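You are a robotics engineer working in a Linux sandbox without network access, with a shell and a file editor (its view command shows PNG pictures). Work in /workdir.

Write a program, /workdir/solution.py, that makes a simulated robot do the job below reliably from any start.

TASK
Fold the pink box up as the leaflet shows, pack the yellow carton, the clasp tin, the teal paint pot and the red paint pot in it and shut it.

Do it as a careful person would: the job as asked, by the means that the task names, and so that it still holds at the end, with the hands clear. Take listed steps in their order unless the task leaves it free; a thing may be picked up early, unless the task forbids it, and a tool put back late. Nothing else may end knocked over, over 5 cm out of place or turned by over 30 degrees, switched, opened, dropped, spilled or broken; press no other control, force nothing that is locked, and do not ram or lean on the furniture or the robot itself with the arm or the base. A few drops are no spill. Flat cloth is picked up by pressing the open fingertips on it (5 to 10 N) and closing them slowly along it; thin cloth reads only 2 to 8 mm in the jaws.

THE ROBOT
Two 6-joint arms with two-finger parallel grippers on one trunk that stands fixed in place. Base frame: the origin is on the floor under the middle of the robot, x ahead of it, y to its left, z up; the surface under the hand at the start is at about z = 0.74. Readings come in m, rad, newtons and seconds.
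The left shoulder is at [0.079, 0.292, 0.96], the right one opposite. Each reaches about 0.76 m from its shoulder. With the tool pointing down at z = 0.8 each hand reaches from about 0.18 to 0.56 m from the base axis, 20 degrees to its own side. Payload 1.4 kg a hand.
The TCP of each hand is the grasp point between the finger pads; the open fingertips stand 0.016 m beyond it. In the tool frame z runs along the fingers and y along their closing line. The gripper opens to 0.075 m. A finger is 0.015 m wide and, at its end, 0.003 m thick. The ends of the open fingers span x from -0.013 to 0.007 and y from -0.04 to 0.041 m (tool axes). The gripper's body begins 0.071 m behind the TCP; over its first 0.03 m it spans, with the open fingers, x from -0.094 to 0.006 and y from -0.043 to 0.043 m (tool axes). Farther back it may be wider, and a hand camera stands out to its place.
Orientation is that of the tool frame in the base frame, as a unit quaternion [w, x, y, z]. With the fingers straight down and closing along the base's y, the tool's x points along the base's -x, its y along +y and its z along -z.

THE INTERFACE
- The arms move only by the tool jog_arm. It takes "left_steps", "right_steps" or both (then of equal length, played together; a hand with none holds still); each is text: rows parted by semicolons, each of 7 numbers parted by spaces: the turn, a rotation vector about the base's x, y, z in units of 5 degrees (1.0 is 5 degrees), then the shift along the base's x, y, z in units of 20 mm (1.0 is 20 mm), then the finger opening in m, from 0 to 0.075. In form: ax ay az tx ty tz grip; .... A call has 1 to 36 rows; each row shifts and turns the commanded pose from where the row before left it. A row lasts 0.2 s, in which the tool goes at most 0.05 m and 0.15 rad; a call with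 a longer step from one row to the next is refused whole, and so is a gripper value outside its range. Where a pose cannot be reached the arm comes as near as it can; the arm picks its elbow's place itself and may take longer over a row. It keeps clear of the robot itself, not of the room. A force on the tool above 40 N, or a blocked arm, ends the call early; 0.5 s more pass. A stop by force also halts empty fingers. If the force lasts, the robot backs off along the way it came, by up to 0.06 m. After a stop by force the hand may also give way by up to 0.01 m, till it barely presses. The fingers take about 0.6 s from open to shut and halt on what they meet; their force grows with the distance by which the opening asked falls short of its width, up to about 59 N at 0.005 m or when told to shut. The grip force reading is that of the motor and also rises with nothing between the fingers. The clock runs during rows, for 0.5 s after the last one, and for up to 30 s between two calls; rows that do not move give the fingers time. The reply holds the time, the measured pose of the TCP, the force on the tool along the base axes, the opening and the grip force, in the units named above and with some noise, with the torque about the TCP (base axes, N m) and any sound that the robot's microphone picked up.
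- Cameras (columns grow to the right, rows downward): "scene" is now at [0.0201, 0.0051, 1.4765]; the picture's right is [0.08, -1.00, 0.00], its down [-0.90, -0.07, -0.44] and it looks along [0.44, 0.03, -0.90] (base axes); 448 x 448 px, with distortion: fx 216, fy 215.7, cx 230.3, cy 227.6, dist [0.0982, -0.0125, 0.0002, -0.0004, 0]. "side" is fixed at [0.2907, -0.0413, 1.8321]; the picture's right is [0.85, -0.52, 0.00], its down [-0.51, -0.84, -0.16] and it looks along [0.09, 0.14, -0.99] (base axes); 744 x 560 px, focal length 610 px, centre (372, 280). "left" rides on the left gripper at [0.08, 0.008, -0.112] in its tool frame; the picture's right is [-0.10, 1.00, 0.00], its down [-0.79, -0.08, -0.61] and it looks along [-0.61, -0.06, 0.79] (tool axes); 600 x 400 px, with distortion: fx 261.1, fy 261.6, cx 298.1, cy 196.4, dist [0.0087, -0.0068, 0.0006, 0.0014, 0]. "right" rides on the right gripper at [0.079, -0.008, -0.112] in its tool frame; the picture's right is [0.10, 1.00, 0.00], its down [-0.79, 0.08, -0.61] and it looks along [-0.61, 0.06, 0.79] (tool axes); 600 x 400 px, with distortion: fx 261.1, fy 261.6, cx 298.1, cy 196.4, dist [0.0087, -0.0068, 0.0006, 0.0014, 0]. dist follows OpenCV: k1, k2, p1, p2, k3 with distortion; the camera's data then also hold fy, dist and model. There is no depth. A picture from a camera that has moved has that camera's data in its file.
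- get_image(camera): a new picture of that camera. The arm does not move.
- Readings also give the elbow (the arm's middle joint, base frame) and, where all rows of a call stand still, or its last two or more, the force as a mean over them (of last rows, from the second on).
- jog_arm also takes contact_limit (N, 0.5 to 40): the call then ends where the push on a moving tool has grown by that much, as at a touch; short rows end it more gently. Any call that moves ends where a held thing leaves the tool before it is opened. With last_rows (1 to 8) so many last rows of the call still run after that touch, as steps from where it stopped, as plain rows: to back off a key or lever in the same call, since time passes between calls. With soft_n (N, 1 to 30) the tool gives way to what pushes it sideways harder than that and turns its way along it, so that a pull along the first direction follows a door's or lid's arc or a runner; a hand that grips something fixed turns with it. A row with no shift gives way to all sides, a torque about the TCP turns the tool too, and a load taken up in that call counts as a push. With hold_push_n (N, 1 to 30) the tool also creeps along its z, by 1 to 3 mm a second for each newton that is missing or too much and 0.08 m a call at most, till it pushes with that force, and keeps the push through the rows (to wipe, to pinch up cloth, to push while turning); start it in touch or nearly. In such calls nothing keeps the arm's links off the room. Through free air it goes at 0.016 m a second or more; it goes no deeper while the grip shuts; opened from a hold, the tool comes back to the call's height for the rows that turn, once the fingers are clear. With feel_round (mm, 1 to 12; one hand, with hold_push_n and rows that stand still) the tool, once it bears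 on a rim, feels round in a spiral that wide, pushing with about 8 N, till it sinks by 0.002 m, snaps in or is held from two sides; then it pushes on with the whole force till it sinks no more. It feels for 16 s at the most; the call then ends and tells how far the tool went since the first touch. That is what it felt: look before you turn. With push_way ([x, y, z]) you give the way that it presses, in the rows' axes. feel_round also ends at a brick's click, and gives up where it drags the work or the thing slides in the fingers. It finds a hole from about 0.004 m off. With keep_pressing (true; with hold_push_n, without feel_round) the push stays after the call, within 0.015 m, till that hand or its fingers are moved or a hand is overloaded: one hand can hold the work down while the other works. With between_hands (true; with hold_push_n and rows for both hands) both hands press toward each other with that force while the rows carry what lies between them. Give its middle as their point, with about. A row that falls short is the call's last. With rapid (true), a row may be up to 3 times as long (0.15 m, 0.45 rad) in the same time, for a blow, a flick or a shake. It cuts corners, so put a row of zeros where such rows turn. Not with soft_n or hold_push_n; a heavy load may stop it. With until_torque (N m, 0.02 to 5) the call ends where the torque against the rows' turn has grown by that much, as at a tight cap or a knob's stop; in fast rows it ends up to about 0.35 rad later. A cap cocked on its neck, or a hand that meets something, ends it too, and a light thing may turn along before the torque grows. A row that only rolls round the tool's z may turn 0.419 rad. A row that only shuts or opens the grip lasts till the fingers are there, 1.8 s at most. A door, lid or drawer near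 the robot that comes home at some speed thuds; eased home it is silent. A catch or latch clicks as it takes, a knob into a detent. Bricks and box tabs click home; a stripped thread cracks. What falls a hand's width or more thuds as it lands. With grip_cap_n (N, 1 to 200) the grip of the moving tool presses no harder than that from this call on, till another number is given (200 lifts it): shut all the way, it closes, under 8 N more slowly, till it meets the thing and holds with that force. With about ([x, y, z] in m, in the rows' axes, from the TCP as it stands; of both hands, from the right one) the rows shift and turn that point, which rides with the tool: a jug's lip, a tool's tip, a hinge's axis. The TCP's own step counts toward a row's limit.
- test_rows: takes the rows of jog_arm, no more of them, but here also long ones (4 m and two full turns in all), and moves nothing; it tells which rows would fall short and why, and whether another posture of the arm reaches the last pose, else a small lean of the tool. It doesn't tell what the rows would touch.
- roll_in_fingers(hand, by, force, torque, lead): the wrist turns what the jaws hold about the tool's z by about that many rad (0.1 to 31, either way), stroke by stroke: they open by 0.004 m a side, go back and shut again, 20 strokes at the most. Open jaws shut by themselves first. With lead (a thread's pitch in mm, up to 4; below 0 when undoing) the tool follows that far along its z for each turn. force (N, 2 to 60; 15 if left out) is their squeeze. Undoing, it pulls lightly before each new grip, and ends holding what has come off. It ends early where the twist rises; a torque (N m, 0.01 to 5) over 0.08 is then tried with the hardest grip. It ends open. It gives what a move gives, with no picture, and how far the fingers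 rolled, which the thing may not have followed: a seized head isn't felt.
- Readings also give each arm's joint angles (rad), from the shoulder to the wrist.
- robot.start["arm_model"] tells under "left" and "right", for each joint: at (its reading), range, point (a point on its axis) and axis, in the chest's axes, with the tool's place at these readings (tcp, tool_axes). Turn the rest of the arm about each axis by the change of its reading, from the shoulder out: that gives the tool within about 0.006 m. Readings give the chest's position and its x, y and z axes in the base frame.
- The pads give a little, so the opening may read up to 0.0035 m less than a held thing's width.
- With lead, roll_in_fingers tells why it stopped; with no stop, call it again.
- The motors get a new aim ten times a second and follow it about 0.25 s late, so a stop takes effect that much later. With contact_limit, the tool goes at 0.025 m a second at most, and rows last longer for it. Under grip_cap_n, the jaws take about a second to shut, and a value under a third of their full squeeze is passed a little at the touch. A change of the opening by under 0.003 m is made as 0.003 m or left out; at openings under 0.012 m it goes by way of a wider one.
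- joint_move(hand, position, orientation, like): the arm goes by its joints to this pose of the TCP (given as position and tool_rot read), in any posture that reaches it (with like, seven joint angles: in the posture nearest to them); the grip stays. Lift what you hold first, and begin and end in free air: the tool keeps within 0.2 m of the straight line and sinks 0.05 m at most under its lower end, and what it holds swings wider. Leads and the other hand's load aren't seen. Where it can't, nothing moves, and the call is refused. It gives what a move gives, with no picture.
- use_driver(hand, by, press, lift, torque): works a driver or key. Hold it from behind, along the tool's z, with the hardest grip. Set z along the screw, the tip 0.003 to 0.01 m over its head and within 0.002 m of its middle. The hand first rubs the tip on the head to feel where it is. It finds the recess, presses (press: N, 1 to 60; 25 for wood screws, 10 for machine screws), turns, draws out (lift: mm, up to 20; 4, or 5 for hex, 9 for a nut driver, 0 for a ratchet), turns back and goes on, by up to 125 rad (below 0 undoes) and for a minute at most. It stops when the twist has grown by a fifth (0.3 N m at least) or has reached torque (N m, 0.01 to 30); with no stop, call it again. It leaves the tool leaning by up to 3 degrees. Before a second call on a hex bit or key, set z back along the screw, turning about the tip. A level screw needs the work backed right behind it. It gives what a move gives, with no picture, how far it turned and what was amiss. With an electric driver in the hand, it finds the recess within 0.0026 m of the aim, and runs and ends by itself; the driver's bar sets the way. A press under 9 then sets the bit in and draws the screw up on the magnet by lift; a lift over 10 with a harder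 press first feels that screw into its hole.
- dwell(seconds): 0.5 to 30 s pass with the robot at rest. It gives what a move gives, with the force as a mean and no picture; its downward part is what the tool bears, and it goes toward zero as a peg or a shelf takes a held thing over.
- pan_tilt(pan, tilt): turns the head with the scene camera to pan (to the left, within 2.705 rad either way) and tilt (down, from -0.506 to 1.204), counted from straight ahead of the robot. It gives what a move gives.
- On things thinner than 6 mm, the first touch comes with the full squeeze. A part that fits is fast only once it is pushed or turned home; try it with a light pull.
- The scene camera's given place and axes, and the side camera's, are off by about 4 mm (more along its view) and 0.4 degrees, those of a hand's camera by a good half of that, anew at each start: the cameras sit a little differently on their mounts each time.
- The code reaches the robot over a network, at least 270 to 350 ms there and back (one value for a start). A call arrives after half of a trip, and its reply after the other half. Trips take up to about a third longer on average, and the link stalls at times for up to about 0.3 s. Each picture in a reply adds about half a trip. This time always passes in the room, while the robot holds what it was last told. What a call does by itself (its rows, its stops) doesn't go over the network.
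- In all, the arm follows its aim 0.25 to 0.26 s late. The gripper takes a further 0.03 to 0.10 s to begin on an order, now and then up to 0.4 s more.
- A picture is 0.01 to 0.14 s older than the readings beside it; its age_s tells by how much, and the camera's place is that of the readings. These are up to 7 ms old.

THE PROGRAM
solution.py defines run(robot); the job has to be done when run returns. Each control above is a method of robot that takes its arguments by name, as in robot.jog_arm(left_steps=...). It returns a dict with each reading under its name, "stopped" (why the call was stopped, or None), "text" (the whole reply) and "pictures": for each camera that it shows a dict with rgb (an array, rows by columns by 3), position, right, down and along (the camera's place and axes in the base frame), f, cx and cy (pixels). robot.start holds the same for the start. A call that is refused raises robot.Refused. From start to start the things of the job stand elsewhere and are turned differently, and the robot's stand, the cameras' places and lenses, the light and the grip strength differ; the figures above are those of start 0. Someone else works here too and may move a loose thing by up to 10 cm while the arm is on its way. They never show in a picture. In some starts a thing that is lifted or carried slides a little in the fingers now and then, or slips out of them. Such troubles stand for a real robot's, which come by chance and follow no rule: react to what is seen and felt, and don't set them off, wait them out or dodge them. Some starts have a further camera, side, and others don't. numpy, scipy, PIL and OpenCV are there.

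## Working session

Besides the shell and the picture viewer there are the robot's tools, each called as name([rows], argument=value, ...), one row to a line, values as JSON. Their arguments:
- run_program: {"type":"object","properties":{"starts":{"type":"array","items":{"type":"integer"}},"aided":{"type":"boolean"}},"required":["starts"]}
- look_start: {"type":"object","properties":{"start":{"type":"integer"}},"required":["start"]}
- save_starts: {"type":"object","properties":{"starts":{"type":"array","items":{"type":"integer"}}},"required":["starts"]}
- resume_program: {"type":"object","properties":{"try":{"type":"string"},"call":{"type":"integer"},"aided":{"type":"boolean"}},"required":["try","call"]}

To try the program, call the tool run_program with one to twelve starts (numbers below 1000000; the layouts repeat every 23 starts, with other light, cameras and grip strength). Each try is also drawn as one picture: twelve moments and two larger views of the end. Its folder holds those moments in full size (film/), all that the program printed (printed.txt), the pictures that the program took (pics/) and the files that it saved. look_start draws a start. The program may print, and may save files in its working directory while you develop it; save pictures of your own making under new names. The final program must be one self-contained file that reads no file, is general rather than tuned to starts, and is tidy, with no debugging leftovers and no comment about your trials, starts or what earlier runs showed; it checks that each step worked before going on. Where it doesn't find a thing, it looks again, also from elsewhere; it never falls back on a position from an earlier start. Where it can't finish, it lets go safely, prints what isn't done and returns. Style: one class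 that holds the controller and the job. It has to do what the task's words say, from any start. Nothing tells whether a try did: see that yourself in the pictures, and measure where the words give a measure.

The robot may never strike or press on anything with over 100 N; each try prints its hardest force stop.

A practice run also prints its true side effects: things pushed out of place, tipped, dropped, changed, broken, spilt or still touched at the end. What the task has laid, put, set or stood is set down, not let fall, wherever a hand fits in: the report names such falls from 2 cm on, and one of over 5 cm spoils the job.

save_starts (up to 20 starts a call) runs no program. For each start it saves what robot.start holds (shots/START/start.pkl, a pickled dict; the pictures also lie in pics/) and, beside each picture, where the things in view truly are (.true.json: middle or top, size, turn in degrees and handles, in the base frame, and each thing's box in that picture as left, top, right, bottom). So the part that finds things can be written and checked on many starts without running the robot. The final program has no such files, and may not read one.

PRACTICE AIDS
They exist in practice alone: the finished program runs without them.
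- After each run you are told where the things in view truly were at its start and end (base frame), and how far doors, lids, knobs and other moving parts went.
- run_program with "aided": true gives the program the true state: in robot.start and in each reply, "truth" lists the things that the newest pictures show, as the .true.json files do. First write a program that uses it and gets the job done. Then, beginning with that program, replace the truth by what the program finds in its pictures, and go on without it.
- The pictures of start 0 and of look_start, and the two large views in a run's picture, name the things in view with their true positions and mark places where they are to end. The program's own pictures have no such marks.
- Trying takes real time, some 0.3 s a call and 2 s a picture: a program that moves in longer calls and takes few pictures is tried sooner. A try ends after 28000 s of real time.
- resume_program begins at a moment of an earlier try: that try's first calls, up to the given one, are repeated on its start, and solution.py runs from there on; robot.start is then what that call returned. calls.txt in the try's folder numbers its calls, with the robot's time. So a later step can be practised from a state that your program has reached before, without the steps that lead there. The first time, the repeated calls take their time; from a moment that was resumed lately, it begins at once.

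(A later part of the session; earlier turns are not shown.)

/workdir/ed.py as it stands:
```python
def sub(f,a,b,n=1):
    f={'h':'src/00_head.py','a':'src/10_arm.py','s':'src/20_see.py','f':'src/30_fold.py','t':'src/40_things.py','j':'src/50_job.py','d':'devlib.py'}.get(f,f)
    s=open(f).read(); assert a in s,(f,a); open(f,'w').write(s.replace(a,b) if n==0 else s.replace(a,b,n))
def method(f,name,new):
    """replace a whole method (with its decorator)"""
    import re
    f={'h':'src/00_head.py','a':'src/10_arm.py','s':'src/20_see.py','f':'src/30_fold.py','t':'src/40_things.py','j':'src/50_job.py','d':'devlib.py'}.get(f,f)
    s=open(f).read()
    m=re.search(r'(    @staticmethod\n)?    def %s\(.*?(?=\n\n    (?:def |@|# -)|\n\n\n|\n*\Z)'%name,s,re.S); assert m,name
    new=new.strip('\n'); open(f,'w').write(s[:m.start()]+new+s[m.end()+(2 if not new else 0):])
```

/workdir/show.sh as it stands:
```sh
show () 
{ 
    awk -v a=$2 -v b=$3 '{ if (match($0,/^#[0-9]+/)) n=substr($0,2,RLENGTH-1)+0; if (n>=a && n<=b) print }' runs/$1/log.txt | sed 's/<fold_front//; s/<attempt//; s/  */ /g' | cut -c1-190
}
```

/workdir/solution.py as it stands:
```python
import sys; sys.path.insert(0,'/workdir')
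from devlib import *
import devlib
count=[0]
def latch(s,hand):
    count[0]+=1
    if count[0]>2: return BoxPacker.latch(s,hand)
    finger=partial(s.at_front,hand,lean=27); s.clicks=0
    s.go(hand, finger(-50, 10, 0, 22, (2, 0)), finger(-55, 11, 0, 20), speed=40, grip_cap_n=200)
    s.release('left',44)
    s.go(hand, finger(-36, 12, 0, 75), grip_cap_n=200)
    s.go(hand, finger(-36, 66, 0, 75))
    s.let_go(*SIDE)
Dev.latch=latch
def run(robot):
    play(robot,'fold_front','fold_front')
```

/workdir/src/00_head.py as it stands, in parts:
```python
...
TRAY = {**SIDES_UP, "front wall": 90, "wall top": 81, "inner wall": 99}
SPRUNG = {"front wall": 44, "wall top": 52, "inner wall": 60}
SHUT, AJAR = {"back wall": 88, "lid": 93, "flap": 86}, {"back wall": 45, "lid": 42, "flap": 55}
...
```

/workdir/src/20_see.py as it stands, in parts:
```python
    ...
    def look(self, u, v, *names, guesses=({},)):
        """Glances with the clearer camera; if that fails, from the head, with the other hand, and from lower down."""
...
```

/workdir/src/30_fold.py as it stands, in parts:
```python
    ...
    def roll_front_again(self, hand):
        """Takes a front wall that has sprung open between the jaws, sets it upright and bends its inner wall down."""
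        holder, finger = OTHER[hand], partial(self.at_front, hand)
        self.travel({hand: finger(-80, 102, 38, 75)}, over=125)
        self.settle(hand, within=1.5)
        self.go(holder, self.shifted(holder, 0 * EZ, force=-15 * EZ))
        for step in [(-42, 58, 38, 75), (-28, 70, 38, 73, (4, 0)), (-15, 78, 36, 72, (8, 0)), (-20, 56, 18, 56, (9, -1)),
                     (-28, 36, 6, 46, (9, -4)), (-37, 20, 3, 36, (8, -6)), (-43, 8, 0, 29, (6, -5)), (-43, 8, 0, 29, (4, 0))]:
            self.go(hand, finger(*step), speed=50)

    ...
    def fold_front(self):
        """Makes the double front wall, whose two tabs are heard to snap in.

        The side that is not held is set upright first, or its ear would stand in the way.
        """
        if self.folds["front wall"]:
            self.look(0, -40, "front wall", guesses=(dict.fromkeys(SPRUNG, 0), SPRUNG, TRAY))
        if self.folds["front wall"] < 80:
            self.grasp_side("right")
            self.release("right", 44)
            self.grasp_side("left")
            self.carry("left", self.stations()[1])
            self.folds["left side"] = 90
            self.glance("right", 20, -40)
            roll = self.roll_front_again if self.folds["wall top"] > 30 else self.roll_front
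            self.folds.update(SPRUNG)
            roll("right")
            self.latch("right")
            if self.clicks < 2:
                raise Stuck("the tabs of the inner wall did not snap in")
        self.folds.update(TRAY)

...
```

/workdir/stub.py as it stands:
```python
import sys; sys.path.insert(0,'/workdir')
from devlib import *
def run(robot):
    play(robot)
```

```bash
cd /workdir && . ./show.sh; show 075_start101 248 380 | grep -v "release\|settle<\|grasp_side\|park" | cut -c1-165
```

```text
#251 t469 r tip [ 45. -73.3 12. ] err [-0.9 0.1 0. ] F [ 1 4 -2] w75 LS=76 RS=82 LFE=79 RFE=81 FW=51 WT=55 IW=36 | 413 -34 1 y-45 t0
#252 t470 r tip [ 44.7 -74.4 67. ] err [-1.2 -0.8 1. ] F [-1 0 -2] w75 | 413 -34 1 y-45 t0
#253 t472 let_go l tip [-86.8 20.6 141.7] err [-3.9 1.3 -2.3] F [ 0 0 -2] w44 r tip [ 44.9 -75. 126.9] err [-1.1 -1.4 0.8] F [ 1 5 -2] w75 | 413 -34 1 y-45 t0
 TROUBLE #253 Stuck('the tabs of the inner wall did not snap in') ['attempt', 'fold_front']
#262 t490 travel<glance<look r tip [ 1.7 -23.7 128.4] err [-2. 0.7 -1.6] F [2 9 0] w0 | 413 -34 1 y-45 t0
 LOOK #263 share 0.74 [402.7 -34.7 -45.8] err [-10.3 -0.7 -0.8] FW 97/51
 LOOK #263 share 0.68 [404.4 -33.2 -45.8] err [-8.6 0.8 -0.8] FW 46/51
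 LOOK #263 share 0.62 [415.2 -31.9 -44. ] err [2.2 2.1 1. ] FW 32/51
== MARK fold_front call 264 t493 LS=76 RS=82 LFE=79 RFE=81 LBE=88 RBE=86 FW=51 WT=55 IW=36 | 413 -34 1 y-45 t0
```

```bash
cd /workdir && cat > e1.py <<'E'
from ed import *
sub('f','''        if self.folds["front wall"]:
            self.look(0, -40, "front wall", guesses=(dict.fromkeys(SPRUNG, 0), SPRUNG, TRAY))
''','''        rolled = self.folds["wall top"] > 0
        if rolled:
            self.look(0, -40, "front wall", guesses=(SPRUNG, TRAY))
''')
sub('f','''            roll = self.roll_front_again if self.folds["wall top"] > 30 else self.roll_front
            self.folds.update(SPRUNG)
            roll("right")
''','''            (self.roll_front_again if rolled else self.roll_front)("right")
            self.folds.update(SPRUNG)
''')
sub('h','''"front wall": 44, "wall top": 52, "inner wall": 60''','''"front wall": 48, "wall top": 54, "inner wall": 55''')
E
PYTHONPATH=/workdir python e1.py
```

```text
(no output)
```

resume_program(try="072_start101", call=213, aided=true)

```text
start 101: the program ran to its end; ended at 652 s after 141 calls; force stops 0; side effects: none; picture: runs/076_start101/film.png
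truly, at the start (base frame, m): pink box middle [0.443, -0.021, 0.741], turned -63.0 degrees; yellow carton middle [0.352, -0.284, 0.753], turned 135.0 degrees; pink box inside top [0.444, -0.021, 0.743], turned -63.0 degrees; clasp tin middle [0.562, -0.253, 0.751], turned 146.0 degrees; teal paint pot middle [0.478, 0.301, 0.756], turned -1.0 degrees; red paint pot middle [0.339, 0.13, 0.756], turned 87.0 degrees; pink box left side middle [0.393, 0.076, 0.741], turned to 0.0 degrees (shut 90.0, open 0.0); pink box left back ear middle [0.476, 0.118, 0.741], turned to 0.0 degrees (shut 90.0, open 0.0); pink box left front ear middle [0.307, 0.031, 0.741], turned to -0.0 degrees (shut 90.0, open 0.0); pink box inner wall middle [0.313, -0.088, 0.741], turned to 0.0 degrees (shut 90.0, open 0.0); pink box wall top middle [0.336, -0.076, 0.741], turned to -0.0 degrees (shut 90.0, open 0.0); pink box right front ear middle [0.406, -0.163, 0.741], turned to -0.0 degrees (shut 90.0, open 0.0); pink box front wall middle [0.359, -0.064, 0.741], turned to -0.0 degrees (shut 90.0, open 0.0); pink box left lid wing middle [0.563, 0.152, 0.741], turned to 0.0 degrees (shut 90.0, open 0.0); green clay dish middle [0.34, 0.376, 0.751], turned -90.0 degrees; pink box back wall middle [0.526, 0.022, 0.741], turned to -0.0 degrees (shut 90.0, open 0.0)
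truly, at the end (base frame, m): pink box middle [0.424, -0.035, 0.741], turned -45.0 degrees; yellow carton middle [0.347, -0.426, 0.753], turned 180.0 degrees; pink box inside top [0.425, -0.034, 0.743], turned -45.0 degrees; clasp tin middle [0.553, -0.319, 0.751], turned 147.0 degrees; teal paint pot middle [0.478, 0.301, 0.756], turned -1.0 degrees; red paint pot middle [0.324, 0.147, 0.756], turned 87.0 degrees; pink box wall top middle [0.375, -0.083, 0.787], turned to 82.1 degrees (shut 90.0, open 0.0); pink box right front ear middle [0.416, -0.124, 0.765], turned to 89.6 degrees (shut 90.0, open 0.0); pink box inner wall middle [0.378, -0.08, 0.765], turned to 96.9 degrees (shut 90.0, open 0.0); pink box front wall middle [0.373, -0.085, 0.764], turned to 89.4 degrees (shut 90.0, open 0.0); pink box left front ear middle [0.334, -0.042, 0.765], turned to 89.6 degrees (shut 90.0, open 0.0); pink box right side middle [0.485, -0.096, 0.764], turned to 88.9 degrees (shut 90.0, open 0.0); pink box left side middle [0.362, 0.027, 0.764], turned to 88.9 degrees (shut 90.0, open 0.0); pink box right back ear middle [0.517, -0.029, 0.764], turned to 86.0 degrees (shut 90.0, open 0.0); pink box left back ear middle [0.43, 0.058, 0.764], turned to 87.3 degrees (shut 90.0, open 0.0); pink box back wall middle [0.491, 0.032, 0.742], turned to 0.4 degrees (shut 90.0, open 0.0)
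truly, parts that move: pink box left side turns from 90 (shut) to 0 (open) degrees: 0 at the start, 0 to 92 on the way, 88.9 at the end; pink box left back ear turns from 90 (shut) to 0 (open) degrees: 0 at the start, 0 to 87.7 on the way, 87.3 at the end; pink box left front ear turns from 90 (shut) to 0 (open) degrees: -0 at the start, -0 to 91.4 on the way, 89.6 at the end; pink box inner wall turns from 90 (shut) to 0 (open) degrees: 0 at the start, 0 to 108.2 on the way, 96.9 at the end; pink box wall top turns from 90 (shut) to 0 (open) degrees: -0 at the start, -0 to 98.2 on the way, 82.1 at the end; pink box right front ear turns from 90 (shut) to 0 (open) degrees: -0 at the start, -0 to 101.7 on the way, 89.6 at the end; pink box front wall turns from 90 (shut) to 0 (open) degrees: -0 at the start, -0 to 90.7 on the way, 89.4 at the end; pink box left lid wing turns from 90 (shut) to 0 (open) degrees: 0 at the start, 0 to 1.2 on the way, 1.1 at the end
Trouble: the tabs of the inner wall did not snap in
Trouble: the tabs of the inner wall did not snap in
fold_front#354 t652
```

```bash
cd /workdir && . ./show.sh; show 076_start101 248 400 | grep -v "release\|settle<\|grasp_side\|park" | cut -c1-165
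```

```text
#248 t465 roll_front r tip [ 43.7 -53. 13.8] err [-2.3 3.7 -0.7] F [-1 -6 8] w31 RFE=91 IW=47 | 420 -29 1 y-44 t0
#249 t467 roll_front r tip [ 44. -54. 6.3] err [-2.1 2.8 0.3] F [-1 -6 7] w28 IW=56 | 420 -29 1 y-44 t0
#250 t468 roll_front r tip [ 44.2 -52.8 7.5] err [-1.8 3.9 1.5] F [2 3 2] w28 | 420 -29 1 y-44 t0
#251 t469 r tip [ 46.7 -58.4 10.8] err [ 0.6 6.3 -0.1] F [ 1 6 -3] w21 LS=91 RFE=90 FW=88 WT=88 IW=74 | 421 -29 3 y-43 t1
#255 t475 r tip [ 44.6 -74.6 12.1] err [-1.4 -1. 0.1] F [ 1 5 -2] w75 LS=76 RS=82 LFE=79 RFE=81 FW=52 WT=55 IW=41 | 412 -37 1 y-46 t0
#256 t476 r tip [ 43.9 -75.4 66.4] err [-2.1 -1.8 0.4] F [ 0 2 -2] w75 | 412 -37 1 y-46 t0
#257 t477 let_go l tip [-85.5 18.9 141.5] err [-2.1 -0.6 -2.5] F [-1 0 -2] w44 r tip [ 43.7 -75. 126.4] err [-2.3 -1.4 0.4] F [ 1 1 -2] w75 | 412 -37 1 y-46 t0
 TROUBLE #257 Stuck('the tabs of the inner wall did not snap in') ['attempt', 'fold_front']
#266 t495 travel<glance<look r tip [ 2.4 -22.4 126.3] err [-1.3 1.9 -3.8] F [ 1 3 -2] w0 | 412 -37 1 y-46 t0
#267 t498 travel<glance<look r tip [ 5. -26.5 131.3] err [ 1.1 -2.3 1.2] F [ 2 10 0] w0 | 412 -37 1 y-46 t0
 LOOK #268 share 0.64 [404.6 -38. -45.4] err [-7.4 -1. 0.6] FW 47/52
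 LOOK #268 share 0.48 [415.2 -35.4 -45. ] err [3.2 1.6 1. ] FW 17/52
#281 t527 carry l tip [-83.3 26.9 14.6] err [-1.1 -1.2 0.6] F [-5 -3 1] w2 | 418 -32 2 y-46 t0
#283 t532 travel<glance r tip [ 24.9 -24.9 128.7] err [ 1.3 -0.6 -1.3] F [ -3 -10 -1] w0 | 420 -32 2 y-45 t0
 LOOK #284 share 0.90 [413.6 -29.7 -44.9] err [-6.4 2.3 0.1] 
#285 t537 travel<roll_front_again r tip [ 43.1 -109.6 77.2] err [ 2.3 -0.2 -1.8] F [0 1 0] w75 | 420 -32 2 y-45 t0
#287 t539 roll_front_again l tip [-83.1 17.4 11.5] err [-0.6 0.7 -2.5] F [-5 0 13] w2 | 421 -31 1 y-45 t0
#288 t541 roll_front_again r tip [ 46.1 -71.4 34. ] err [ 0. 0.2 -0.9] F [ 0 -3 2] w75 | 421 -31 1 y-45 t0
#289 t542 roll_front_again r tip [ 47.9 -53.5 49.1] err [1.9 3.2 1.5] F [ 0 -2 -5] w75 RS=80 RFE=83 FW=64 | 421 -31 2 y-45 t1
#290 t544 roll_front_again r tip [ 50.4 -38.1 60.4] err [4.1 5.7 3.4] F [ 2 -4 -4] w72 LS=92 LFE=89 RFE=96 FW=83 WT=50 IW=39 | 426 -29 7 y-43 t3
#291 t546 roll_front_again r tip [ 49.9 -34.3 53.6] err [ 3.6 11.5 6.1] F [ -1 -10 -1] w56 RS=82 RFE=101 FW=90 | 428 -29 6 y-42 t3
#292 t547 roll_front_again r tip [ 52.4 -35. 39. ] err [ 6. 15. 5.4] F [ 0 -7 4] w46 LS=90 RS=85 RFE=97 WT=56 IW=45 | 430 -28 1 y-41 t0
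#293 t548 roll_front_again r tip [ 50.9 -40.7 22.8] err [ 4.6 13.4 3.8] F [-1 -9 5] w34 RS=88 RFE=93 WT=77 IW=56 | 430 -27 1 y-41 t0
#294 t549 roll_front_again r tip [ 49.7 -44.7 11.8] err [ 3.4 12. 3.9] F [ 0 -6 6] w29 RFE=90 FW=88 WT=90 IW=61 | 430 -27 1 y-41 t0
#295 t550 roll_front_again r tip [ 49.8 -45.3 11.6] err [ 3.5 11.6 3.7] F [ 0 -1 2] w29 | 430 -27 1 y-41 t0
#296 t552 r tip [ 47.6 -55.9 12.3] err [1.5 8.6 1.3] F [2 6 0] w21 IW=72 | 426 -28 1 y-43 t0
#300 t557 r tip [ 44.3 -73.6 12.7] err [-1.7 -0.1 0.7] F [ 1 4 -1] w74 LS=76 RS=82 LFE=79 RFE=81 FW=52 WT=55 IW=41 | 419 -35 1 y-45 t0
#301 t558 r tip [ 45.1 -76.5 66.6] err [-0.9 -2.9 0.6] F [ 0 0 -2] w74 | 419 -35 1 y-45 t0
#302 t560 let_go l tip [-83. 18.2 142.6] err [-0.5 1.5 -1.4] F [-1 0 -2] w44 r tip [ 45.4 -75.7 127.6] err [-0.7 -2.2 1.6] F [ 0 0 -2] w74 | 419 -35 1 y-45 t0
 TROUBLE #302 Stuck('the tabs of the inner wall did not snap in') ['attempt', 'fold_front']
#311 t578 travel<glance<look r tip [ 1.2 -23.2 128.5] err [-2.4 0.8 -1.5] F [3 9 1] w0 | 419 -35 1 y-45 t0
 LOOK #312 share 0.78 [415.2 -33.4 -45. ] err [-3.8 1.6 0. ] FW 48/52
 LOOK #312 share 0.61 [409.9 -27.1 -47. ] err [-9.1 7.9 -2. ] FW 48/52
#324 t605 carry l tip [-86.2 18.3 12.9] err [ 0. 0.2 -1.1] F [4 1 0] w2 | 417 -35 1 y-45 t0
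#325 t609 travel<glance r tip [ 23.6 -25.1 131.3] err [-0.1 -1.1 1.3] F [-1 -4 -1] w0 | 417 -35 1 y-45 t0
#326 t610 travel<glance r tip [ 24.9 -17.6 128.3] err [ 1.2 6.4 -1.8] F [-2 -6 -2] w0 | 417 -35 1 y-45 t0
 LOOK #327 share 0.90 [409.7 -34.4 -44.9] err [-7.3 0.6 0.1] 
#328 t616 travel<roll_front_again r tip [ 38.9 -115.3 80.3] err [-2.2 -6.1 1.3] F [-2 -2 -1] w75 | 417 -35 1 y-45 t0
#329 t617 travel<roll_front_again r tip [ 39.4 -109.8 78.6] err [-1.3 -0.2 -0.3] F [-1 -1 3] w75 | 417 -35 1 y-45 t0
#330 t618 roll_front_again l tip [-83.5 22.7 11.2] err [-0.5 -0.1 -2.8] F [-3 1 13] w2 | 417 -35 1 y-45 t0
#331 t620 roll_front_again r tip [ 45.4 -72.6 34.7] err [-0.6 -1. -0.2] F [ 0 -3 2] w75 | 417 -35 1 y-45 t0
#332 t621 roll_front_again r tip [ 47.1 -53.1 49.3] err [1. 3.5 1.6] F [ 2 2 -5] w75 RS=80 RFE=83 FW=64 | 417 -35 2 y-45 t0
#333 t623 roll_front_again r tip [ 49.8 -38.5 60.5] err [3.5 5.3 3.6] F [ 1 -4 -4] w72 LS=92 LFE=90 RFE=97 FW=85 WT=50 IW=39 | 421 -34 6 y-43 t3
#334 t624 roll_front_again r tip [ 50.1 -35.3 51.4] err [ 3.9 10.7 3.9] F [ -1 -10 -1] w56 RS=82 RFE=102 FW=90 | 423 -33 5 y-42 t3
#335 t626 roll_front_again r tip [ 52.2 -36.5 37.9] err [ 5.9 13.6 4.2] F [ 1 -5 5] w46 LS=90 RS=84 RFE=96 WT=57 IW=47 | 424 -33 1 y-42 t0
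#336 t627 roll_front_again r tip [ 50.7 -41.7 21.1] err [ 4.4 12.6 2.1] F [ 0 -8 6] w36 RS=88 RFE=93 WT=78 IW=55 | 425 -33 1 y-41 t0
#337 t628 roll_front_again r tip [ 49.5 -46.1 9.5] err [ 3.3 10.8 1.5] F [ 0 -4 5] w29 RFE=90 FW=88 WT=91 IW=62 | 425 -33 1 y-41 t0
#338 t629 roll_front_again r tip [ 49.4 -46.2 9.8] err [ 3.2 10.7 1.8] F [-1 -2 4] w29 | 425 -33 1 y-41 t0
 >> #339 stopped in row 3 (right hand): the held thing left the tool; the commanded pose is now the measured one
#340 t632 move l tip [-82.2 24.3 11.1] err [ 0.8 1.5 -2.9] F [-4 0 13] w2 r tip [ 45.5 -63.8 11. ] err [-0.5 1.1 -0. ] F [-1 -4 1] w16 WT=71 IW=106 | 422 -33 1 y-43 
#340 t632 latch r tip [ 45.5 -63.8 11. ] err [-0.5 1.1 -0. ] F [-1 -4 1] w16 | 422 -33 1 y-43 t0
#341 t633 latch r tip [ 44.2 -63.5 11. ] err [-1.4 -2.4 -0. ] F [-2 -6 1] w9 WT=73 | 421 -34 1 y-44 t0
#345 t639 travel<press<latch l tip [-69.7 -68.5 57.2] err [ 0.3 -0.6 -0.8] F [0 1 2] w0 | 423 -33 2 y-45 t0
#346 t641 press<latch l tip [-71.5 -67.2 45.5] err [-1.5 0.7 -2.5] F [ 2 -1 14] w0 | 424 -34 2 y-45 t0
#347 t642 latch l tip [-76.5 -65.9 41.4] err [-6.2 1.8 -6.6] F [-2 -1 26] w0 | 424 -34 2 y-45 t0
 >> #348 heard: click, click
#348 t643 latch r tip [ 46.8 -63.9 10.2] err [ 0.7 2. -0.8] F [ 2 4 -2] w14 WT=82 IW=97 | 424 -34 2 y-45 t0
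#349 t645 latch r tip [ 45. -62.5 11.4] err [-0.7 -1.3 0.4] F [1 0 1] w9 | 424 -35 2 y-45 t0
#350 t646 let_go<latch l tip [-72.2 -66.7 90.5] err [-2.2 1.1 -2.5] F [ 0 0 -2] w0 | 424 -35 1 y-45 t0
#351 t647 latch r tip [ 45.1 -74.3 11.2] err [-1. -0.7 -0.8] F [ 2 5 -2] w75 | 424 -35 1 y-45 t0
#352 t649 latch r tip [ 46.2 -74.4 64.5] err [ 0.2 -0.8 -1.5] F [ 0 0 -2] w75 | 424 -35 1 y-45 t0
#353 t650 let_go<latch l tip [-71.6 -66.4 149.6] err [-1.5 1.5 -3.5] F [ 1 0 -2] w0 r tip [ 46.6 -74.7 124.6] err [ 0.6 -1.1 -1.3] F [ 0 0 -2] w75 | 424 -35 1 y-45 t
== MARK fold_front call 354 t652 LS=89 RS=89 LFE=90 RFE=90 LBE=87 RBE=86 FW=89 WT=82 IW=97 | 424 -35 1 y-45 t0
```

```bash
cd /workdir && cat > e1.py <<'E'
from ed import *
sub('f','''(-15, 78, 36, 72, (8, 0)), (-20, 56, 18, 56, (9, -1)),
                     (-28, 36, 6, 46, (9, -4)), (-37, 20, 3, 36, (8, -6)), (-43, 8, 0, 29, (6, -5)), (-43, 8, 0, 29, (4, 0))]''','''(-15, 78, 36, 72, (7, 0)), (-20, 56, 18, 56, (7, -1)),
                     (-28, 36, 6, 46, (6, -4)), (-37, 20, 3, 36, (5, -6)), (-43, 8, 0, 29, (4, -5)), (-43, 8, 0, 29, (3, 0))]''')
E
PYTHONPATH=/workdir python e1.py; cp stub.py solution.py
```

```text
(no output)
```

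run_program(starts=[83,84,85,89,90,91,92,93,94,95,96,97], aided=true)

```text
start 83: the program ran to its end; ended at 936 s after 500 calls; force stops 0; side effects: none; picture: runs/077_start83/film.png
truly, at the start (base frame, m): pink box middle [0.336, -0.003, 0.741], turned -89.0 degrees; yellow carton middle [0.476, -0.227, 0.753], turned 140.0 degrees; pink box inside top [0.338, -0.003, 0.743], turned -89.0 degrees; clasp tin middle [0.259, -0.213, 0.751], turned -5.0 degrees; teal paint pot middle [0.408, 0.18, 0.756], turned -179.0 degrees; red paint pot middle [0.369, 0.237, 0.756], turned -120.0 degrees; pink box right side middle [0.338, -0.112, 0.741], turned to 0.0 degrees (shut 90.0, open 0.0); pink box right front ear middle [0.241, -0.113, 0.741], turned to -0.0 degrees (shut 90.0, open 0.0); pink box left side middle [0.335, 0.106, 0.741], turned to 0.0 degrees (shut 90.0, open 0.0); pink box left front ear middle [0.238, 0.105, 0.741], turned to -0.0 degrees (shut 90.0, open 0.0); pink box right back ear middle [0.432, -0.11, 0.741], turned to 0.0 degrees (shut 90.0, open 0.0); pink box front wall middle [0.242, -0.004, 0.741], turned to -0.0 degrees (shut 90.0, open 0.0); pink box wall top middle [0.216, -0.005, 0.741], turned to -0.0 degrees (shut 90.0, open 0.0); pink box left back ear middle [0.428, 0.108, 0.741], turned to 0.0 degrees (shut 90.0, open 0.0); pink box back wall middle [0.431, -0.001, 0.741], turned to -0.0 degrees (shut 90.0, open 0.0); pink box inner wall middle [0.191, -0.005, 0.741], turned to 0.0 degrees (shut 90.0, open 0.0)
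truly, at the end (base frame, m): pink box middle [0.398, 0.022, 0.741], turned -180.0 degrees; yellow carton middle [0.369, 0.001, 0.756], turned -179.0 degrees; pink box inside top [0.398, 0.02, 0.743], turned -180.0 degrees; clasp tin middle [0.443, 0.0, 0.754], turned -81.0 degrees; teal paint pot middle [0.428, 0.051, 0.759], turned 106.0 degrees; red paint pot middle [0.365, 0.05, 0.759], turned 165.0 degrees; green clay dish middle [0.24, 0.376, 0.751], turned -90.0 degrees; stepped side panel middle [0.45, 0.382, 0.854], turned -90.0 degrees; price tag middle [0.325, 0.42, 0.765], turned -90.0 degrees; card holder middle [0.325, 0.42, 0.747], turned -90.0 degrees; pink box right front ear middle [0.34, 0.09, 0.764], turned to 89.6 degrees (shut 90.0, open 0.0); stepped side panel middle [0.45, 0.458, 0.854], turned -90.0 degrees; pink clay dish middle [0.24, 0.464, 0.751], turned -90.0 degrees; pink box wall top middle [0.398, 0.09, 0.787], turned to 81.1 degrees (shut 90.0, open 0.0); pink box front wall middle [0.398, 0.094, 0.764], turned to 89.4 degrees (shut 90.0, open 0.0); pink box inner wall middle [0.398, 0.086, 0.765], turned to 97.9 degrees (shut 90.0, open 0.0)
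truly, parts that move: pink box right side turns from 90 (shut) to 0 (open) degrees: 0 at the start, 0 to 145.5 on the way, 89.5 at the end; pink box right front ear turns from 90 (shut) to 0 (open) degrees: -0 at the start, -25.7 to 150 on the way, 89.6 at the end; pink box left side turns from 90 (shut) to 0 (open) degrees: 0 at the start, 0 to 147.4 on the way, 89.5 at the end; pink box left front ear turns from 90 (shut) to 0 (open) degrees: -0 at the start, -29.7 to 149 on the way, 89.6 at the end; pink box right back ear turns from 90 (shut) to 0 (open) degrees: 0 at the start, -25.6 to 166.9 on the way, 89.4 at the end; pink box front wall turns from 90 (shut) to 0 (open) degrees: -0 at the start, -0 to 90.7 on the way, 89.4 at the end; pink box wall top turns from 90 (shut) to 0 (open) degrees: -0 at the start, -0 to 98.4 on the way, 81.1 at the end; pink box left back ear turns from 90 (shut) to 0 (open) degrees: 0 at the start, -29.6 to 164.4 on the way, 89.4 at the end
Trouble: the tabs of the inner wall did not snap in
survey#44 clear_the_way#86 lay_blank#95 fold_sides#147 fold_ears#200 fold_front#269 fold_wings#342 fold_flap#375 pack_all#465 close#492 t936

start 84: the program ran to its end; ended at 901 s after 478 calls; force stops 0; side effects: none; picture: runs/077_start84/film.png
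truly, at the start (base frame, m): pink box middle [0.356, 0.11, 0.741], turned -94.0 degrees; yellow carton middle [0.363, -0.108, 0.753], turned -73.0 degrees; pink box inside top [0.358, 0.11, 0.743], turned -94.0 degrees; clasp tin middle [0.483, -0.098, 0.751], turned 139.0 degrees; teal paint pot middle [0.345, 0.351, 0.756], turned -112.0 degrees; red paint pot middle [0.409, 0.407, 0.756], turned -28.0 degrees; folded t-shirt middle [0.4, -0.463, 0.771], turned -89.0 degrees; pink box left front ear middle [0.266, 0.225, 0.741], turned to -0.0 degrees (shut 90.0, open 0.0); pink box left side middle [0.363, 0.219, 0.741], turned to 0.0 degrees (shut 90.0, open 0.0); folded t-shirt middle [0.391, -0.46, 0.75], turned -91.0 degrees; pink box front wall middle [0.262, 0.116, 0.741], turned to -0.0 degrees (shut 90.0, open 0.0); pink box wall top middle [0.236, 0.118, 0.741], turned to -0.0 degrees (shut 90.0, open 0.0); pink box left back ear middle [0.456, 0.213, 0.741], turned to 0.0 degrees (shut 90.0, open 0.0); pink box inner wall middle [0.211, 0.119, 0.741], turned to -0.0 degrees (shut 90.0, open 0.0); pink box back wall middle [0.45, 0.104, 0.741], turned to -0.0 degrees (shut 90.0, open 0.0); pink box left lid wing middle [0.548, 0.197, 0.741], turned to 0.0 degrees (shut 90.0, open 0.0)
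truly, at the end (base frame, m): pink box middle [0.405, 0.106, 0.741], turned 180.0 degrees; yellow carton middle [0.382, 0.087, 0.756], turned 180.0 degrees; pink box inside top [0.405, 0.104, 0.743], turned 180.0 degrees; clasp tin middle [0.452, 0.085, 0.754], turned 108.0 degrees; red paint pot middle [0.376, 0.14, 0.759], turned -133.0 degrees; pink box right front ear middle [0.347, 0.175, 0.764], turned to 89.6 degrees (shut 90.0, open 0.0); pink box wall top middle [0.405, 0.175, 0.787], turned to 81.5 degrees (shut 90.0, open 0.0); pink box front wall middle [0.405, 0.178, 0.764], turned to 89.4 degrees (shut 90.0, open 0.0); pink box right side middle [0.318, 0.106, 0.764], turned to 89.5 degrees (shut 90.0, open 0.0); pink box inner wall middle [0.405, 0.171, 0.765], turned to 97.5 degrees (shut 90.0, open 0.0); pink box right lid wing middle [0.325, 0.102, 0.767], turned to 99.8 degrees (shut 90.0, open 0.0); pink box lid flap middle [0.405, 0.166, 0.763], turned to 85.4 degrees (shut 90.0, open 0.0); pink box lid middle [0.405, 0.099, 0.784], turned to 94.4 degrees (shut 90.0, open 0.0); folded t-shirt middle [0.4, -0.463, 0.771], turned -89.0 degrees; pink box left front ear middle [0.463, 0.174, 0.764], turned to 89.6 degrees (shut 90.0, open 0.0); folded t-shirt middle [0.391, -0.46, 0.75], turned -91.0 degrees
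truly, parts that move: pink box left front ear turns from 90 (shut) to 0 (open) degrees: -0 at the start, -19.3 to 155.8 on the way, 89.6 at the end; pink box left side turns from 90 (shut) to 0 (open) degrees: 0 at the start, 0 to 143.2 on the way, 89.5 at the end; pink box front wall turns from 90 (shut) to 0 (open) degrees: -0 at the start, -0 to 90.8 on the way, 89.4 at the end; pink box wall top turns from 90 (shut) to 0 (open) degrees: -0 at the start, -0 to 98.3 on the way, 81.5 at the end; pink box left back ear turns from 90 (shut) to 0 (open) degrees: 0 at the start, -19.3 to 168.7 on the way, 89.4 at the end; pink box inner wall turns from 90 (shut) to 0 (open) degrees: -0 at the start, -0 to 107.3 on the way, 97.5 at the end; pink box back wall turns from 90 (shut) to 0 (open) degrees: -0 at the start, -0.5 to 90.6 on the way, 87.8 at the end; pink box left lid wing turns from 90 (shut) to 0 (open) degrees: 0 at the start, -0.1 to 172 on the way, 98.9 at the end
survey#44 clear_the_way#73 lay_blank#83 fold_sides#149 fold_ears#201 fold_front#248 fold_wings#318 fold_flap#351 pack_all#445 close#470 t900

start 85: the program ran to its end; ended at 955 s after 510 calls; force stops 0; side effects: none; picture: runs/077_start85/film.png
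truly, at the start (base frame, m): pink box middle [0.513, 0.008, 0.741], turned 89.0 degrees; yellow carton middle [0.27, -0.183, 0.753], turned -33.0 degrees; pink box inside top [0.511, 0.008, 0.743], turned 89.0 degrees; clasp tin middle [0.379, -0.196, 0.751], turned -104.0 degrees; teal paint pot middle [0.504, 0.249, 0.756], turned -113.0 degrees; red paint pot middle [0.344, 0.213, 0.756], turned 101.0 degrees; pink box left lid wing middle [0.326, -0.089, 0.742], turned to 0.0 degrees (shut 90.0, open 0.0); pink box right lid wing middle [0.328, 0.109, 0.742], turned to 0.0 degrees (shut 90.0, open 0.0); pink box right back ear middle [0.421, 0.118, 0.741], turned to 0.0 degrees (shut 90.0, open 0.0); pink box left back ear middle [0.418, -0.1, 0.742], turned to 0.0 degrees (shut 90.0, open 0.0); pink box lid middle [0.33, 0.01, 0.742], turned to -0.0 degrees (shut 90.0, open 0.0); pink box lid flap middle [0.245, 0.011, 0.741], turned to 0.0 degrees (shut 90.0, open 0.0); pink box back wall middle [0.419, 0.009, 0.742], turned to 0.0 degrees (shut 90.0, open 0.0); pink box right side middle [0.514, 0.117, 0.741], turned to -0.0 degrees (shut 90.0, open 0.0); pink box left side middle [0.512, -0.102, 0.741], turned to 0.0 degrees (shut 90.0, open 0.0); stepped side panel middle [0.45, 0.432, 0.854], turned -90.0 degrees
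truly, at the end (base frame, m): pink box middle [0.405, 0.065, 0.741], turned -180.0 degrees; yellow carton middle [0.38, 0.046, 0.756], turned 1.0 degrees; pink box inside top [0.405, 0.064, 0.743], turned -180.0 degrees; clasp tin middle [0.449, 0.047, 0.754], turned -133.0 degrees; teal paint pot middle [0.439, 0.097, 0.759], turned 156.0 degrees; red paint pot middle [0.374, 0.096, 0.759], turned 27.0 degrees; pink box right front ear middle [0.346, 0.134, 0.764], turned to 89.6 degrees (shut 90.0, open 0.0); green clay dish middle [0.24, 0.426, 0.751], turned -90.0 degrees; stepped side panel middle [0.45, 0.432, 0.854], turned -90.0 degrees; pink box wall top middle [0.405, 0.134, 0.787], turned to 82.4 degrees (shut 90.0, open 0.0); price tag middle [0.325, 0.47, 0.765], turned -90.0 degrees; pink box front wall middle [0.405, 0.137, 0.764], turned to 89.4 degrees (shut 90.0, open 0.0); pink box inner wall middle [0.405, 0.13, 0.765], turned to 96.6 degrees (shut 90.0, open 0.0); pink box lid flap middle [0.405, 0.126, 0.764], turned to 85.7 degrees (shut 90.0, open 0.0); pink box right side middle [0.318, 0.065, 0.764], turned to 89.5 degrees (shut 90.0, open 0.0); pink box right lid wing middle [0.326, 0.061, 0.767], turned to 99.4 degrees (shut 90.0, open 0.0)
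truly, parts that move: pink box left lid wing turns from 90 (shut) to 0 (open) degrees: 0 at the start, -0.1 to 172 on the way, 99.6 at the end; pink box right lid wing turns from 90 (shut) to 0 (open) degrees: 0 at the start, -0.1 to 172 on the way, 99.4 at the end; pink box right back ear turns from 90 (shut) to 0 (open) degrees: 0 at the start, -29.5 to 168.6 on the way, 89.4 at the end; pink box left back ear turns from 90 (shut) to 0 (open) degrees: 0 at the start, -11.3 to 165.8 on the way, 89.4 at the end; pink box lid turns from 90 (shut) to 0 (open) degrees: -0 at the start, -0.6 to 94 on the way, 94 at the end; pink box lid flap turns from 90 (shut) to 0 (open) degrees: 0 at the start, 0 to 111.9 on the way, 85.7 at the end; pink box back wall turns from 90 (shut) to 0 (open) degrees: 0 at the start, -0.1 to 90.6 on the way, 87.9 at the end; pink box right side turns from 90 (shut) to 0 (open) degrees: -0 at the start, -0 to 147.3 on the way, 89.5 at the end
survey#44 clear_the_way#98 lay_blank#133 fold_sides#184 fold_ears#237 fold_front#283 fold_wings#358 fold_flap#391 pack_all#473 close#502 t955

start 89: the program ran to its end; ended at 930 s after 481 calls; force stops 0; side effects: none; picture: runs/077_start89/film.png
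truly, at the start (base frame, m): pink box middle [0.438, -0.089, 0.741], turned -101.0 degrees; yellow carton middle [0.438, -0.274, 0.753], turned -158.0 degrees; pink box inside top [0.44, -0.089, 0.743], turned -101.0 degrees; clasp tin middle [0.557, -0.315, 0.751], turned -36.0 degrees; teal paint pot middle [0.574, 0.114, 0.756], turned 104.0 degrees; red paint pot middle [0.61, 0.053, 0.756], turned 150.0 degrees; pink box left front ear middle [0.363, 0.036, 0.741], turned to -0.0 degrees (shut 90.0, open 0.0); pink box right front ear middle [0.323, -0.178, 0.741], turned to -0.0 degrees (shut 90.0, open 0.0); pink box left side middle [0.459, 0.018, 0.741], turned to 0.0 degrees (shut 90.0, open 0.0); pink box inner wall middle [0.295, -0.061, 0.741], turned to 0.0 degrees (shut 90.0, open 0.0); pink box wall top middle [0.32, -0.066, 0.741], turned to -0.0 degrees (shut 90.0, open 0.0); pink box right side middle [0.418, -0.196, 0.741], turned to 0.0 degrees (shut 90.0, open 0.0); pink box front wall middle [0.345, -0.071, 0.741], turned to -0.0 degrees (shut 90.0, open 0.0); pink box right back ear middle [0.51, -0.213, 0.741], turned to 0.0 degrees (shut 90.0, open 0.0); pink box left back ear middle [0.55, 0.001, 0.741], turned to 0.0 degrees (shut 90.0, open 0.0); green clay dish middle [0.34, 0.376, 0.751], turned -90.0 degrees
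truly, at the end (base frame, m): pink box middle [0.407, 0.033, 0.741], turned 179.0 degrees; yellow carton middle [0.381, 0.013, 0.756], turned -180.0 degrees; pink box inside top [0.407, 0.031, 0.743], turned 179.0 degrees; clasp tin middle [0.449, 0.01, 0.754], turned -37.0 degrees; teal paint pot middle [0.439, 0.063, 0.759], turned 28.0 degrees; red paint pot middle [0.376, 0.063, 0.759], turned 89.0 degrees; green clay dish middle [0.34, 0.376, 0.751], turned -90.0 degrees; pink box wall top middle [0.407, 0.101, 0.787], turned to 81.4 degrees (shut 90.0, open 0.0); price tag middle [0.425, 0.42, 0.765], turned -90.0 degrees; pink clay dish middle [0.34, 0.464, 0.751], turned -90.0 degrees; pink box front wall middle [0.407, 0.104, 0.764], turned to 89.4 degrees (shut 90.0, open 0.0); pink box inner wall middle [0.407, 0.097, 0.765], turned to 97.6 degrees (shut 90.0, open 0.0); pink box lid flap middle [0.407, 0.093, 0.763], turned to 86.4 degrees (shut 90.0, open 0.0); card holder middle [0.425, 0.42, 0.747], turned -90.0 degrees; pink box right side middle [0.32, 0.033, 0.764], turned to 89.4 degrees (shut 90.0, open 0.0); pink box right lid wing middle [0.327, 0.029, 0.767], turned to 99.7 degrees (shut 90.0, open 0.0)
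truly, parts that move: pink box left front ear turns from 90 (shut) to 0 (open) degrees: -0 at the start, -20.6 to 150.5 on the way, 89.6 at the end; pink box right front ear turns from 90 (shut) to 0 (open) degrees: -0 at the start, -28.9 to 148.7 on the way, 89.6 at the end; pink box left side turns from 90 (shut) to 0 (open) degrees: 0 at the start, -0.1 to 143.6 on the way, 89.6 at the end; pink box inner wall turns from 90 (shut) to 0 (open) degrees: 0 at the start, 0 to 108.5 on the way, 97.6 at the end; pink box wall top turns from 90 (shut) to 0 (open) degrees: -0 at the start, -0 to 98.4 on the way, 81.4 at the end; pink box right side turns from 90 (shut) to 0 (open) degrees: 0 at the start, 0 to 147.1 on the way, 89.4 at the end; pink box front wall turns from 90 (shut) to 0 (open) degrees: -0 at the start, -0 to 90.7 on the way, 89.4 at the end; pink box right back ear turns from 90 (shut) to 0 (open) degrees: 0 at the start, -28.9 to 164.3 on the way, 89.5 at the end
survey#44 clear_the_way#86 lay_blank#95 fold_sides#147 fold_ears#201 fold_front#246 fold_wings#340 fold_flap#371 pack_all#447 close#473 t930

start 90: the program ran to its end; ended at 886 s after 489 calls; force stops 0; side effects: none; picture: runs/077_start90/film.png
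truly, at the start (base frame, m): pink box middle [0.36, -0.1, 0.741], turned -54.0 degrees; yellow carton middle [0.644, -0.253, 0.753], turned 62.0 degrees; pink box inside top [0.361, -0.099, 0.743], turned -54.0 degrees; clasp tin middle [0.316, -0.311, 0.751], turned 44.0 degrees; teal paint pot middle [0.26, 0.159, 0.756], turned -152.0 degrees; red paint pot middle [0.509, 0.193, 0.756], turned 75.0 degrees; pink box left back ear middle [0.371, 0.043, 0.741], turned to 0.0 degrees (shut 90.0, open 0.0); pink box right front ear middle [0.346, -0.246, 0.741], turned to -0.0 degrees (shut 90.0, open 0.0); pink box front wall middle [0.284, -0.156, 0.741], turned to -0.0 degrees (shut 90.0, open 0.0); pink box right side middle [0.425, -0.189, 0.741], turned to 0.0 degrees (shut 90.0, open 0.0); pink box wall top middle [0.263, -0.171, 0.741], turned to -0.0 degrees (shut 90.0, open 0.0); pink box left side middle [0.296, -0.012, 0.741], turned to 0.0 degrees (shut 90.0, open 0.0); pink box inner wall middle [0.243, -0.187, 0.741], turned to -0.0 degrees (shut 90.0, open 0.0); pink box left lid wing middle [0.452, 0.089, 0.741], turned to 0.0 degrees (shut 90.0, open 0.0); pink box right back ear middle [0.5, -0.133, 0.741], turned to 0.0 degrees (shut 90.0, open 0.0); pink box back wall middle [0.436, -0.045, 0.741], turned to -0.0 degrees (shut 90.0, open 0.0)
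truly, at the end (base frame, m): pink box middle [0.399, 0.031, 0.741], turned -179.0 degrees; yellow carton middle [0.371, 0.013, 0.756], turned 1.0 degrees; pink box inside top [0.399, 0.029, 0.743], turned -179.0 degrees; clasp tin middle [0.441, 0.014, 0.754], turned 0.0 degrees; teal paint pot middle [0.43, 0.065, 0.759], turned -167.0 degrees; red paint pot middle [0.366, 0.062, 0.759], turned 17.0 degrees; green clay dish middle [0.29, 0.376, 0.751], turned -90.0 degrees; pink box right front ear middle [0.34, 0.099, 0.764], turned to 89.6 degrees (shut 90.0, open 0.0); pink box wall top middle [0.398, 0.1, 0.787], turned to 81.6 degrees (shut 90.0, open 0.0); stepped side panel middle [0.5, 0.382, 0.854], turned -90.0 degrees; pink clay dish middle [0.29, 0.464, 0.751], turned -90.0 degrees; card holder middle [0.375, 0.42, 0.747], turned -90.0 degrees; pink box front wall middle [0.398, 0.103, 0.764], turned to 89.4 degrees (shut 90.0, open 0.0); pink box inner wall middle [0.398, 0.096, 0.765], turned to 97.4 degrees (shut 90.0, open 0.0); pink box lid flap middle [0.398, 0.091, 0.765], turned to 85.5 degrees (shut 90.0, open 0.0); pink box right side middle [0.312, 0.03, 0.764], turned to 89.5 degrees (shut 90.0, open 0.0)
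truly, parts that move: pink box left back ear turns from 90 (shut) to 0 (open) degrees: 0 at the start, -27.6 to 163.9 on the way, 89.4 at the end; pink box right front ear turns from 90 (shut) to 0 (open) degrees: -0 at the start, -27 to 146.9 on the way, 89.6 at the end; pink box front wall turns from 90 (shut) to 0 (open) degrees: -0 at the start, -0 to 90.7 on the way, 89.4 at the end; pink box right side turns from 90 (shut) to 0 (open) degrees: 0 at the start, 0 to 145.9 on the way, 89.5 at the end; pink box wall top turns from 90 (shut) to 0 (open) degrees: -0 at the start, -0 to 98.2 on the way, 81.6 at the end; pink box left side turns from 90 (shut) to 0 (open) degrees: 0 at the start, 0 to 146.2 on the way, 89.7 at the end; pink box inner wall turns from 90 (shut) to 0 (open) degrees: -0 at the start, -0 to 108.6 on the way, 97.4 at the end; pink box left lid wing turns from 90 (shut) to 0 (open) degrees: 0 at the start, -0.1 to 172 on the way, 99.6 at the end
survey#47 clear_the_way#79 lay_blank#98 fold_sides#156 fold_ears#216 fold_front#267 fold_wings#339 fold_flap#370 pack_all#454 close#481 t886

start 91: the program ran to its end; ended at 870 s after 474 calls; force stops 0; side effects: none; picture: runs/077_start91/film.png
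truly, at the start (base frame, m): pink box middle [0.387, -0.064, 0.741], turned -96.0 degrees; yellow carton middle [0.344, -0.337, 0.753], turned 98.0 degrees; pink box inside top [0.389, -0.064, 0.743], turned -96.0 degrees; clasp tin middle [0.594, -0.331, 0.751], turned -149.0 degrees; teal paint pot middle [0.314, 0.225, 0.756], turned -138.0 degrees; red paint pot middle [0.442, 0.177, 0.756], turned 129.0 degrees; pink box left front ear middle [0.301, 0.054, 0.741], turned to -0.0 degrees (shut 90.0, open 0.0); pink box wall top middle [0.267, -0.052, 0.741], turned to -0.0 degrees (shut 90.0, open 0.0); pink box inner wall middle [0.242, -0.05, 0.741], turned to 0.0 degrees (shut 90.0, open 0.0); pink box front wall middle [0.293, -0.054, 0.741], turned to -0.0 degrees (shut 90.0, open 0.0); pink box left side middle [0.398, 0.045, 0.741], turned to 0.0 degrees (shut 90.0, open 0.0); pink box right front ear middle [0.28, -0.163, 0.741], turned to -0.0 degrees (shut 90.0, open 0.0); pink box left back ear middle [0.491, 0.036, 0.741], turned to 0.0 degrees (shut 90.0, open 0.0); pink box right side middle [0.376, -0.172, 0.741], turned to 0.0 degrees (shut 90.0, open 0.0); pink box back wall middle [0.481, -0.073, 0.741], turned to -0.0 degrees (shut 90.0, open 0.0); folded t-shirt middle [0.4, -0.663, 0.771], turned -89.0 degrees
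truly, at the end (base frame, m): pink box middle [0.4, 0.036, 0.741], turned 180.0 degrees; yellow carton middle [0.374, 0.016, 0.756], turned -179.0 degrees; pink box inside top [0.4, 0.034, 0.743], turned 180.0 degrees; clasp tin middle [0.443, 0.016, 0.754], turned -150.0 degrees; teal paint pot middle [0.432, 0.066, 0.759], turned 178.0 degrees; red paint pot middle [0.369, 0.067, 0.759], turned 53.0 degrees; green clay dish middle [0.29, 0.326, 0.751], turned -90.0 degrees; price tag middle [0.375, 0.37, 0.765], turned -90.0 degrees; pink clay dish middle [0.29, 0.414, 0.751], turned -90.0 degrees; card holder middle [0.375, 0.37, 0.747], turned -90.0 degrees; stepped side panel middle [0.5, 0.332, 0.854], turned -90.0 degrees; pink box right front ear middle [0.342, 0.105, 0.764], turned to 89.6 degrees (shut 90.0, open 0.0); pink box wall top middle [0.401, 0.105, 0.787], turned to 81.9 degrees (shut 90.0, open 0.0); stepped side panel middle [0.5, 0.408, 0.854], turned -90.0 degrees; pink box front wall middle [0.401, 0.108, 0.764], turned to 89.4 degrees (shut 90.0, open 0.0); pink box inner wall middle [0.401, 0.101, 0.765], turned to 97.1 degrees (shut 90.0, open 0.0)
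truly, parts that move: pink box left front ear turns from 90 (shut) to 0 (open) degrees: -0 at the start, -16.5 to 149.6 on the way, 89.6 at the end; pink box wall top turns from 90 (shut) to 0 (open) degrees: -0 at the start, -0 to 98.1 on the way, 81.9 at the end; pink box inner wall turns from 90 (shut) to 0 (open) degrees: 0 at the start, 0 to 100.2 on the way, 97.1 at the end; pink box front wall turns from 90 (shut) to 0 (open) degrees: -0 at the start, -0 to 90.7 on the way, 89.4 at the end; pink box left side turns from 90 (shut) to 0 (open) degrees: 0 at the start, -0.1 to 142.2 on the way, 90.1 at the end; pink box right front ear turns from 90 (shut) to 0 (open) degrees: -0 at the start, -27.9 to 146.7 on the way, 89.6 at the end; pink box left back ear turns from 90 (shut) to 0 (open) degrees: 0 at the start, -16.5 to 164.7 on the way, 89.6 at the end; pink box right side turns from 90 (shut) to 0 (open) degrees: 0 at the start, 0 to 146.6 on the way, 89.3 at the end
survey#44 clear_the_way#75 lay_blank#83 fold_sides#137 fold_ears#191 fold_front#243 fold_wings#317 fold_flap#348 pack_all#438 close#466 t870

start 92: the program ran to its end; ended at 896 s after 495 calls; force stops 0; side effects: none; picture: runs/077_start92/film.png
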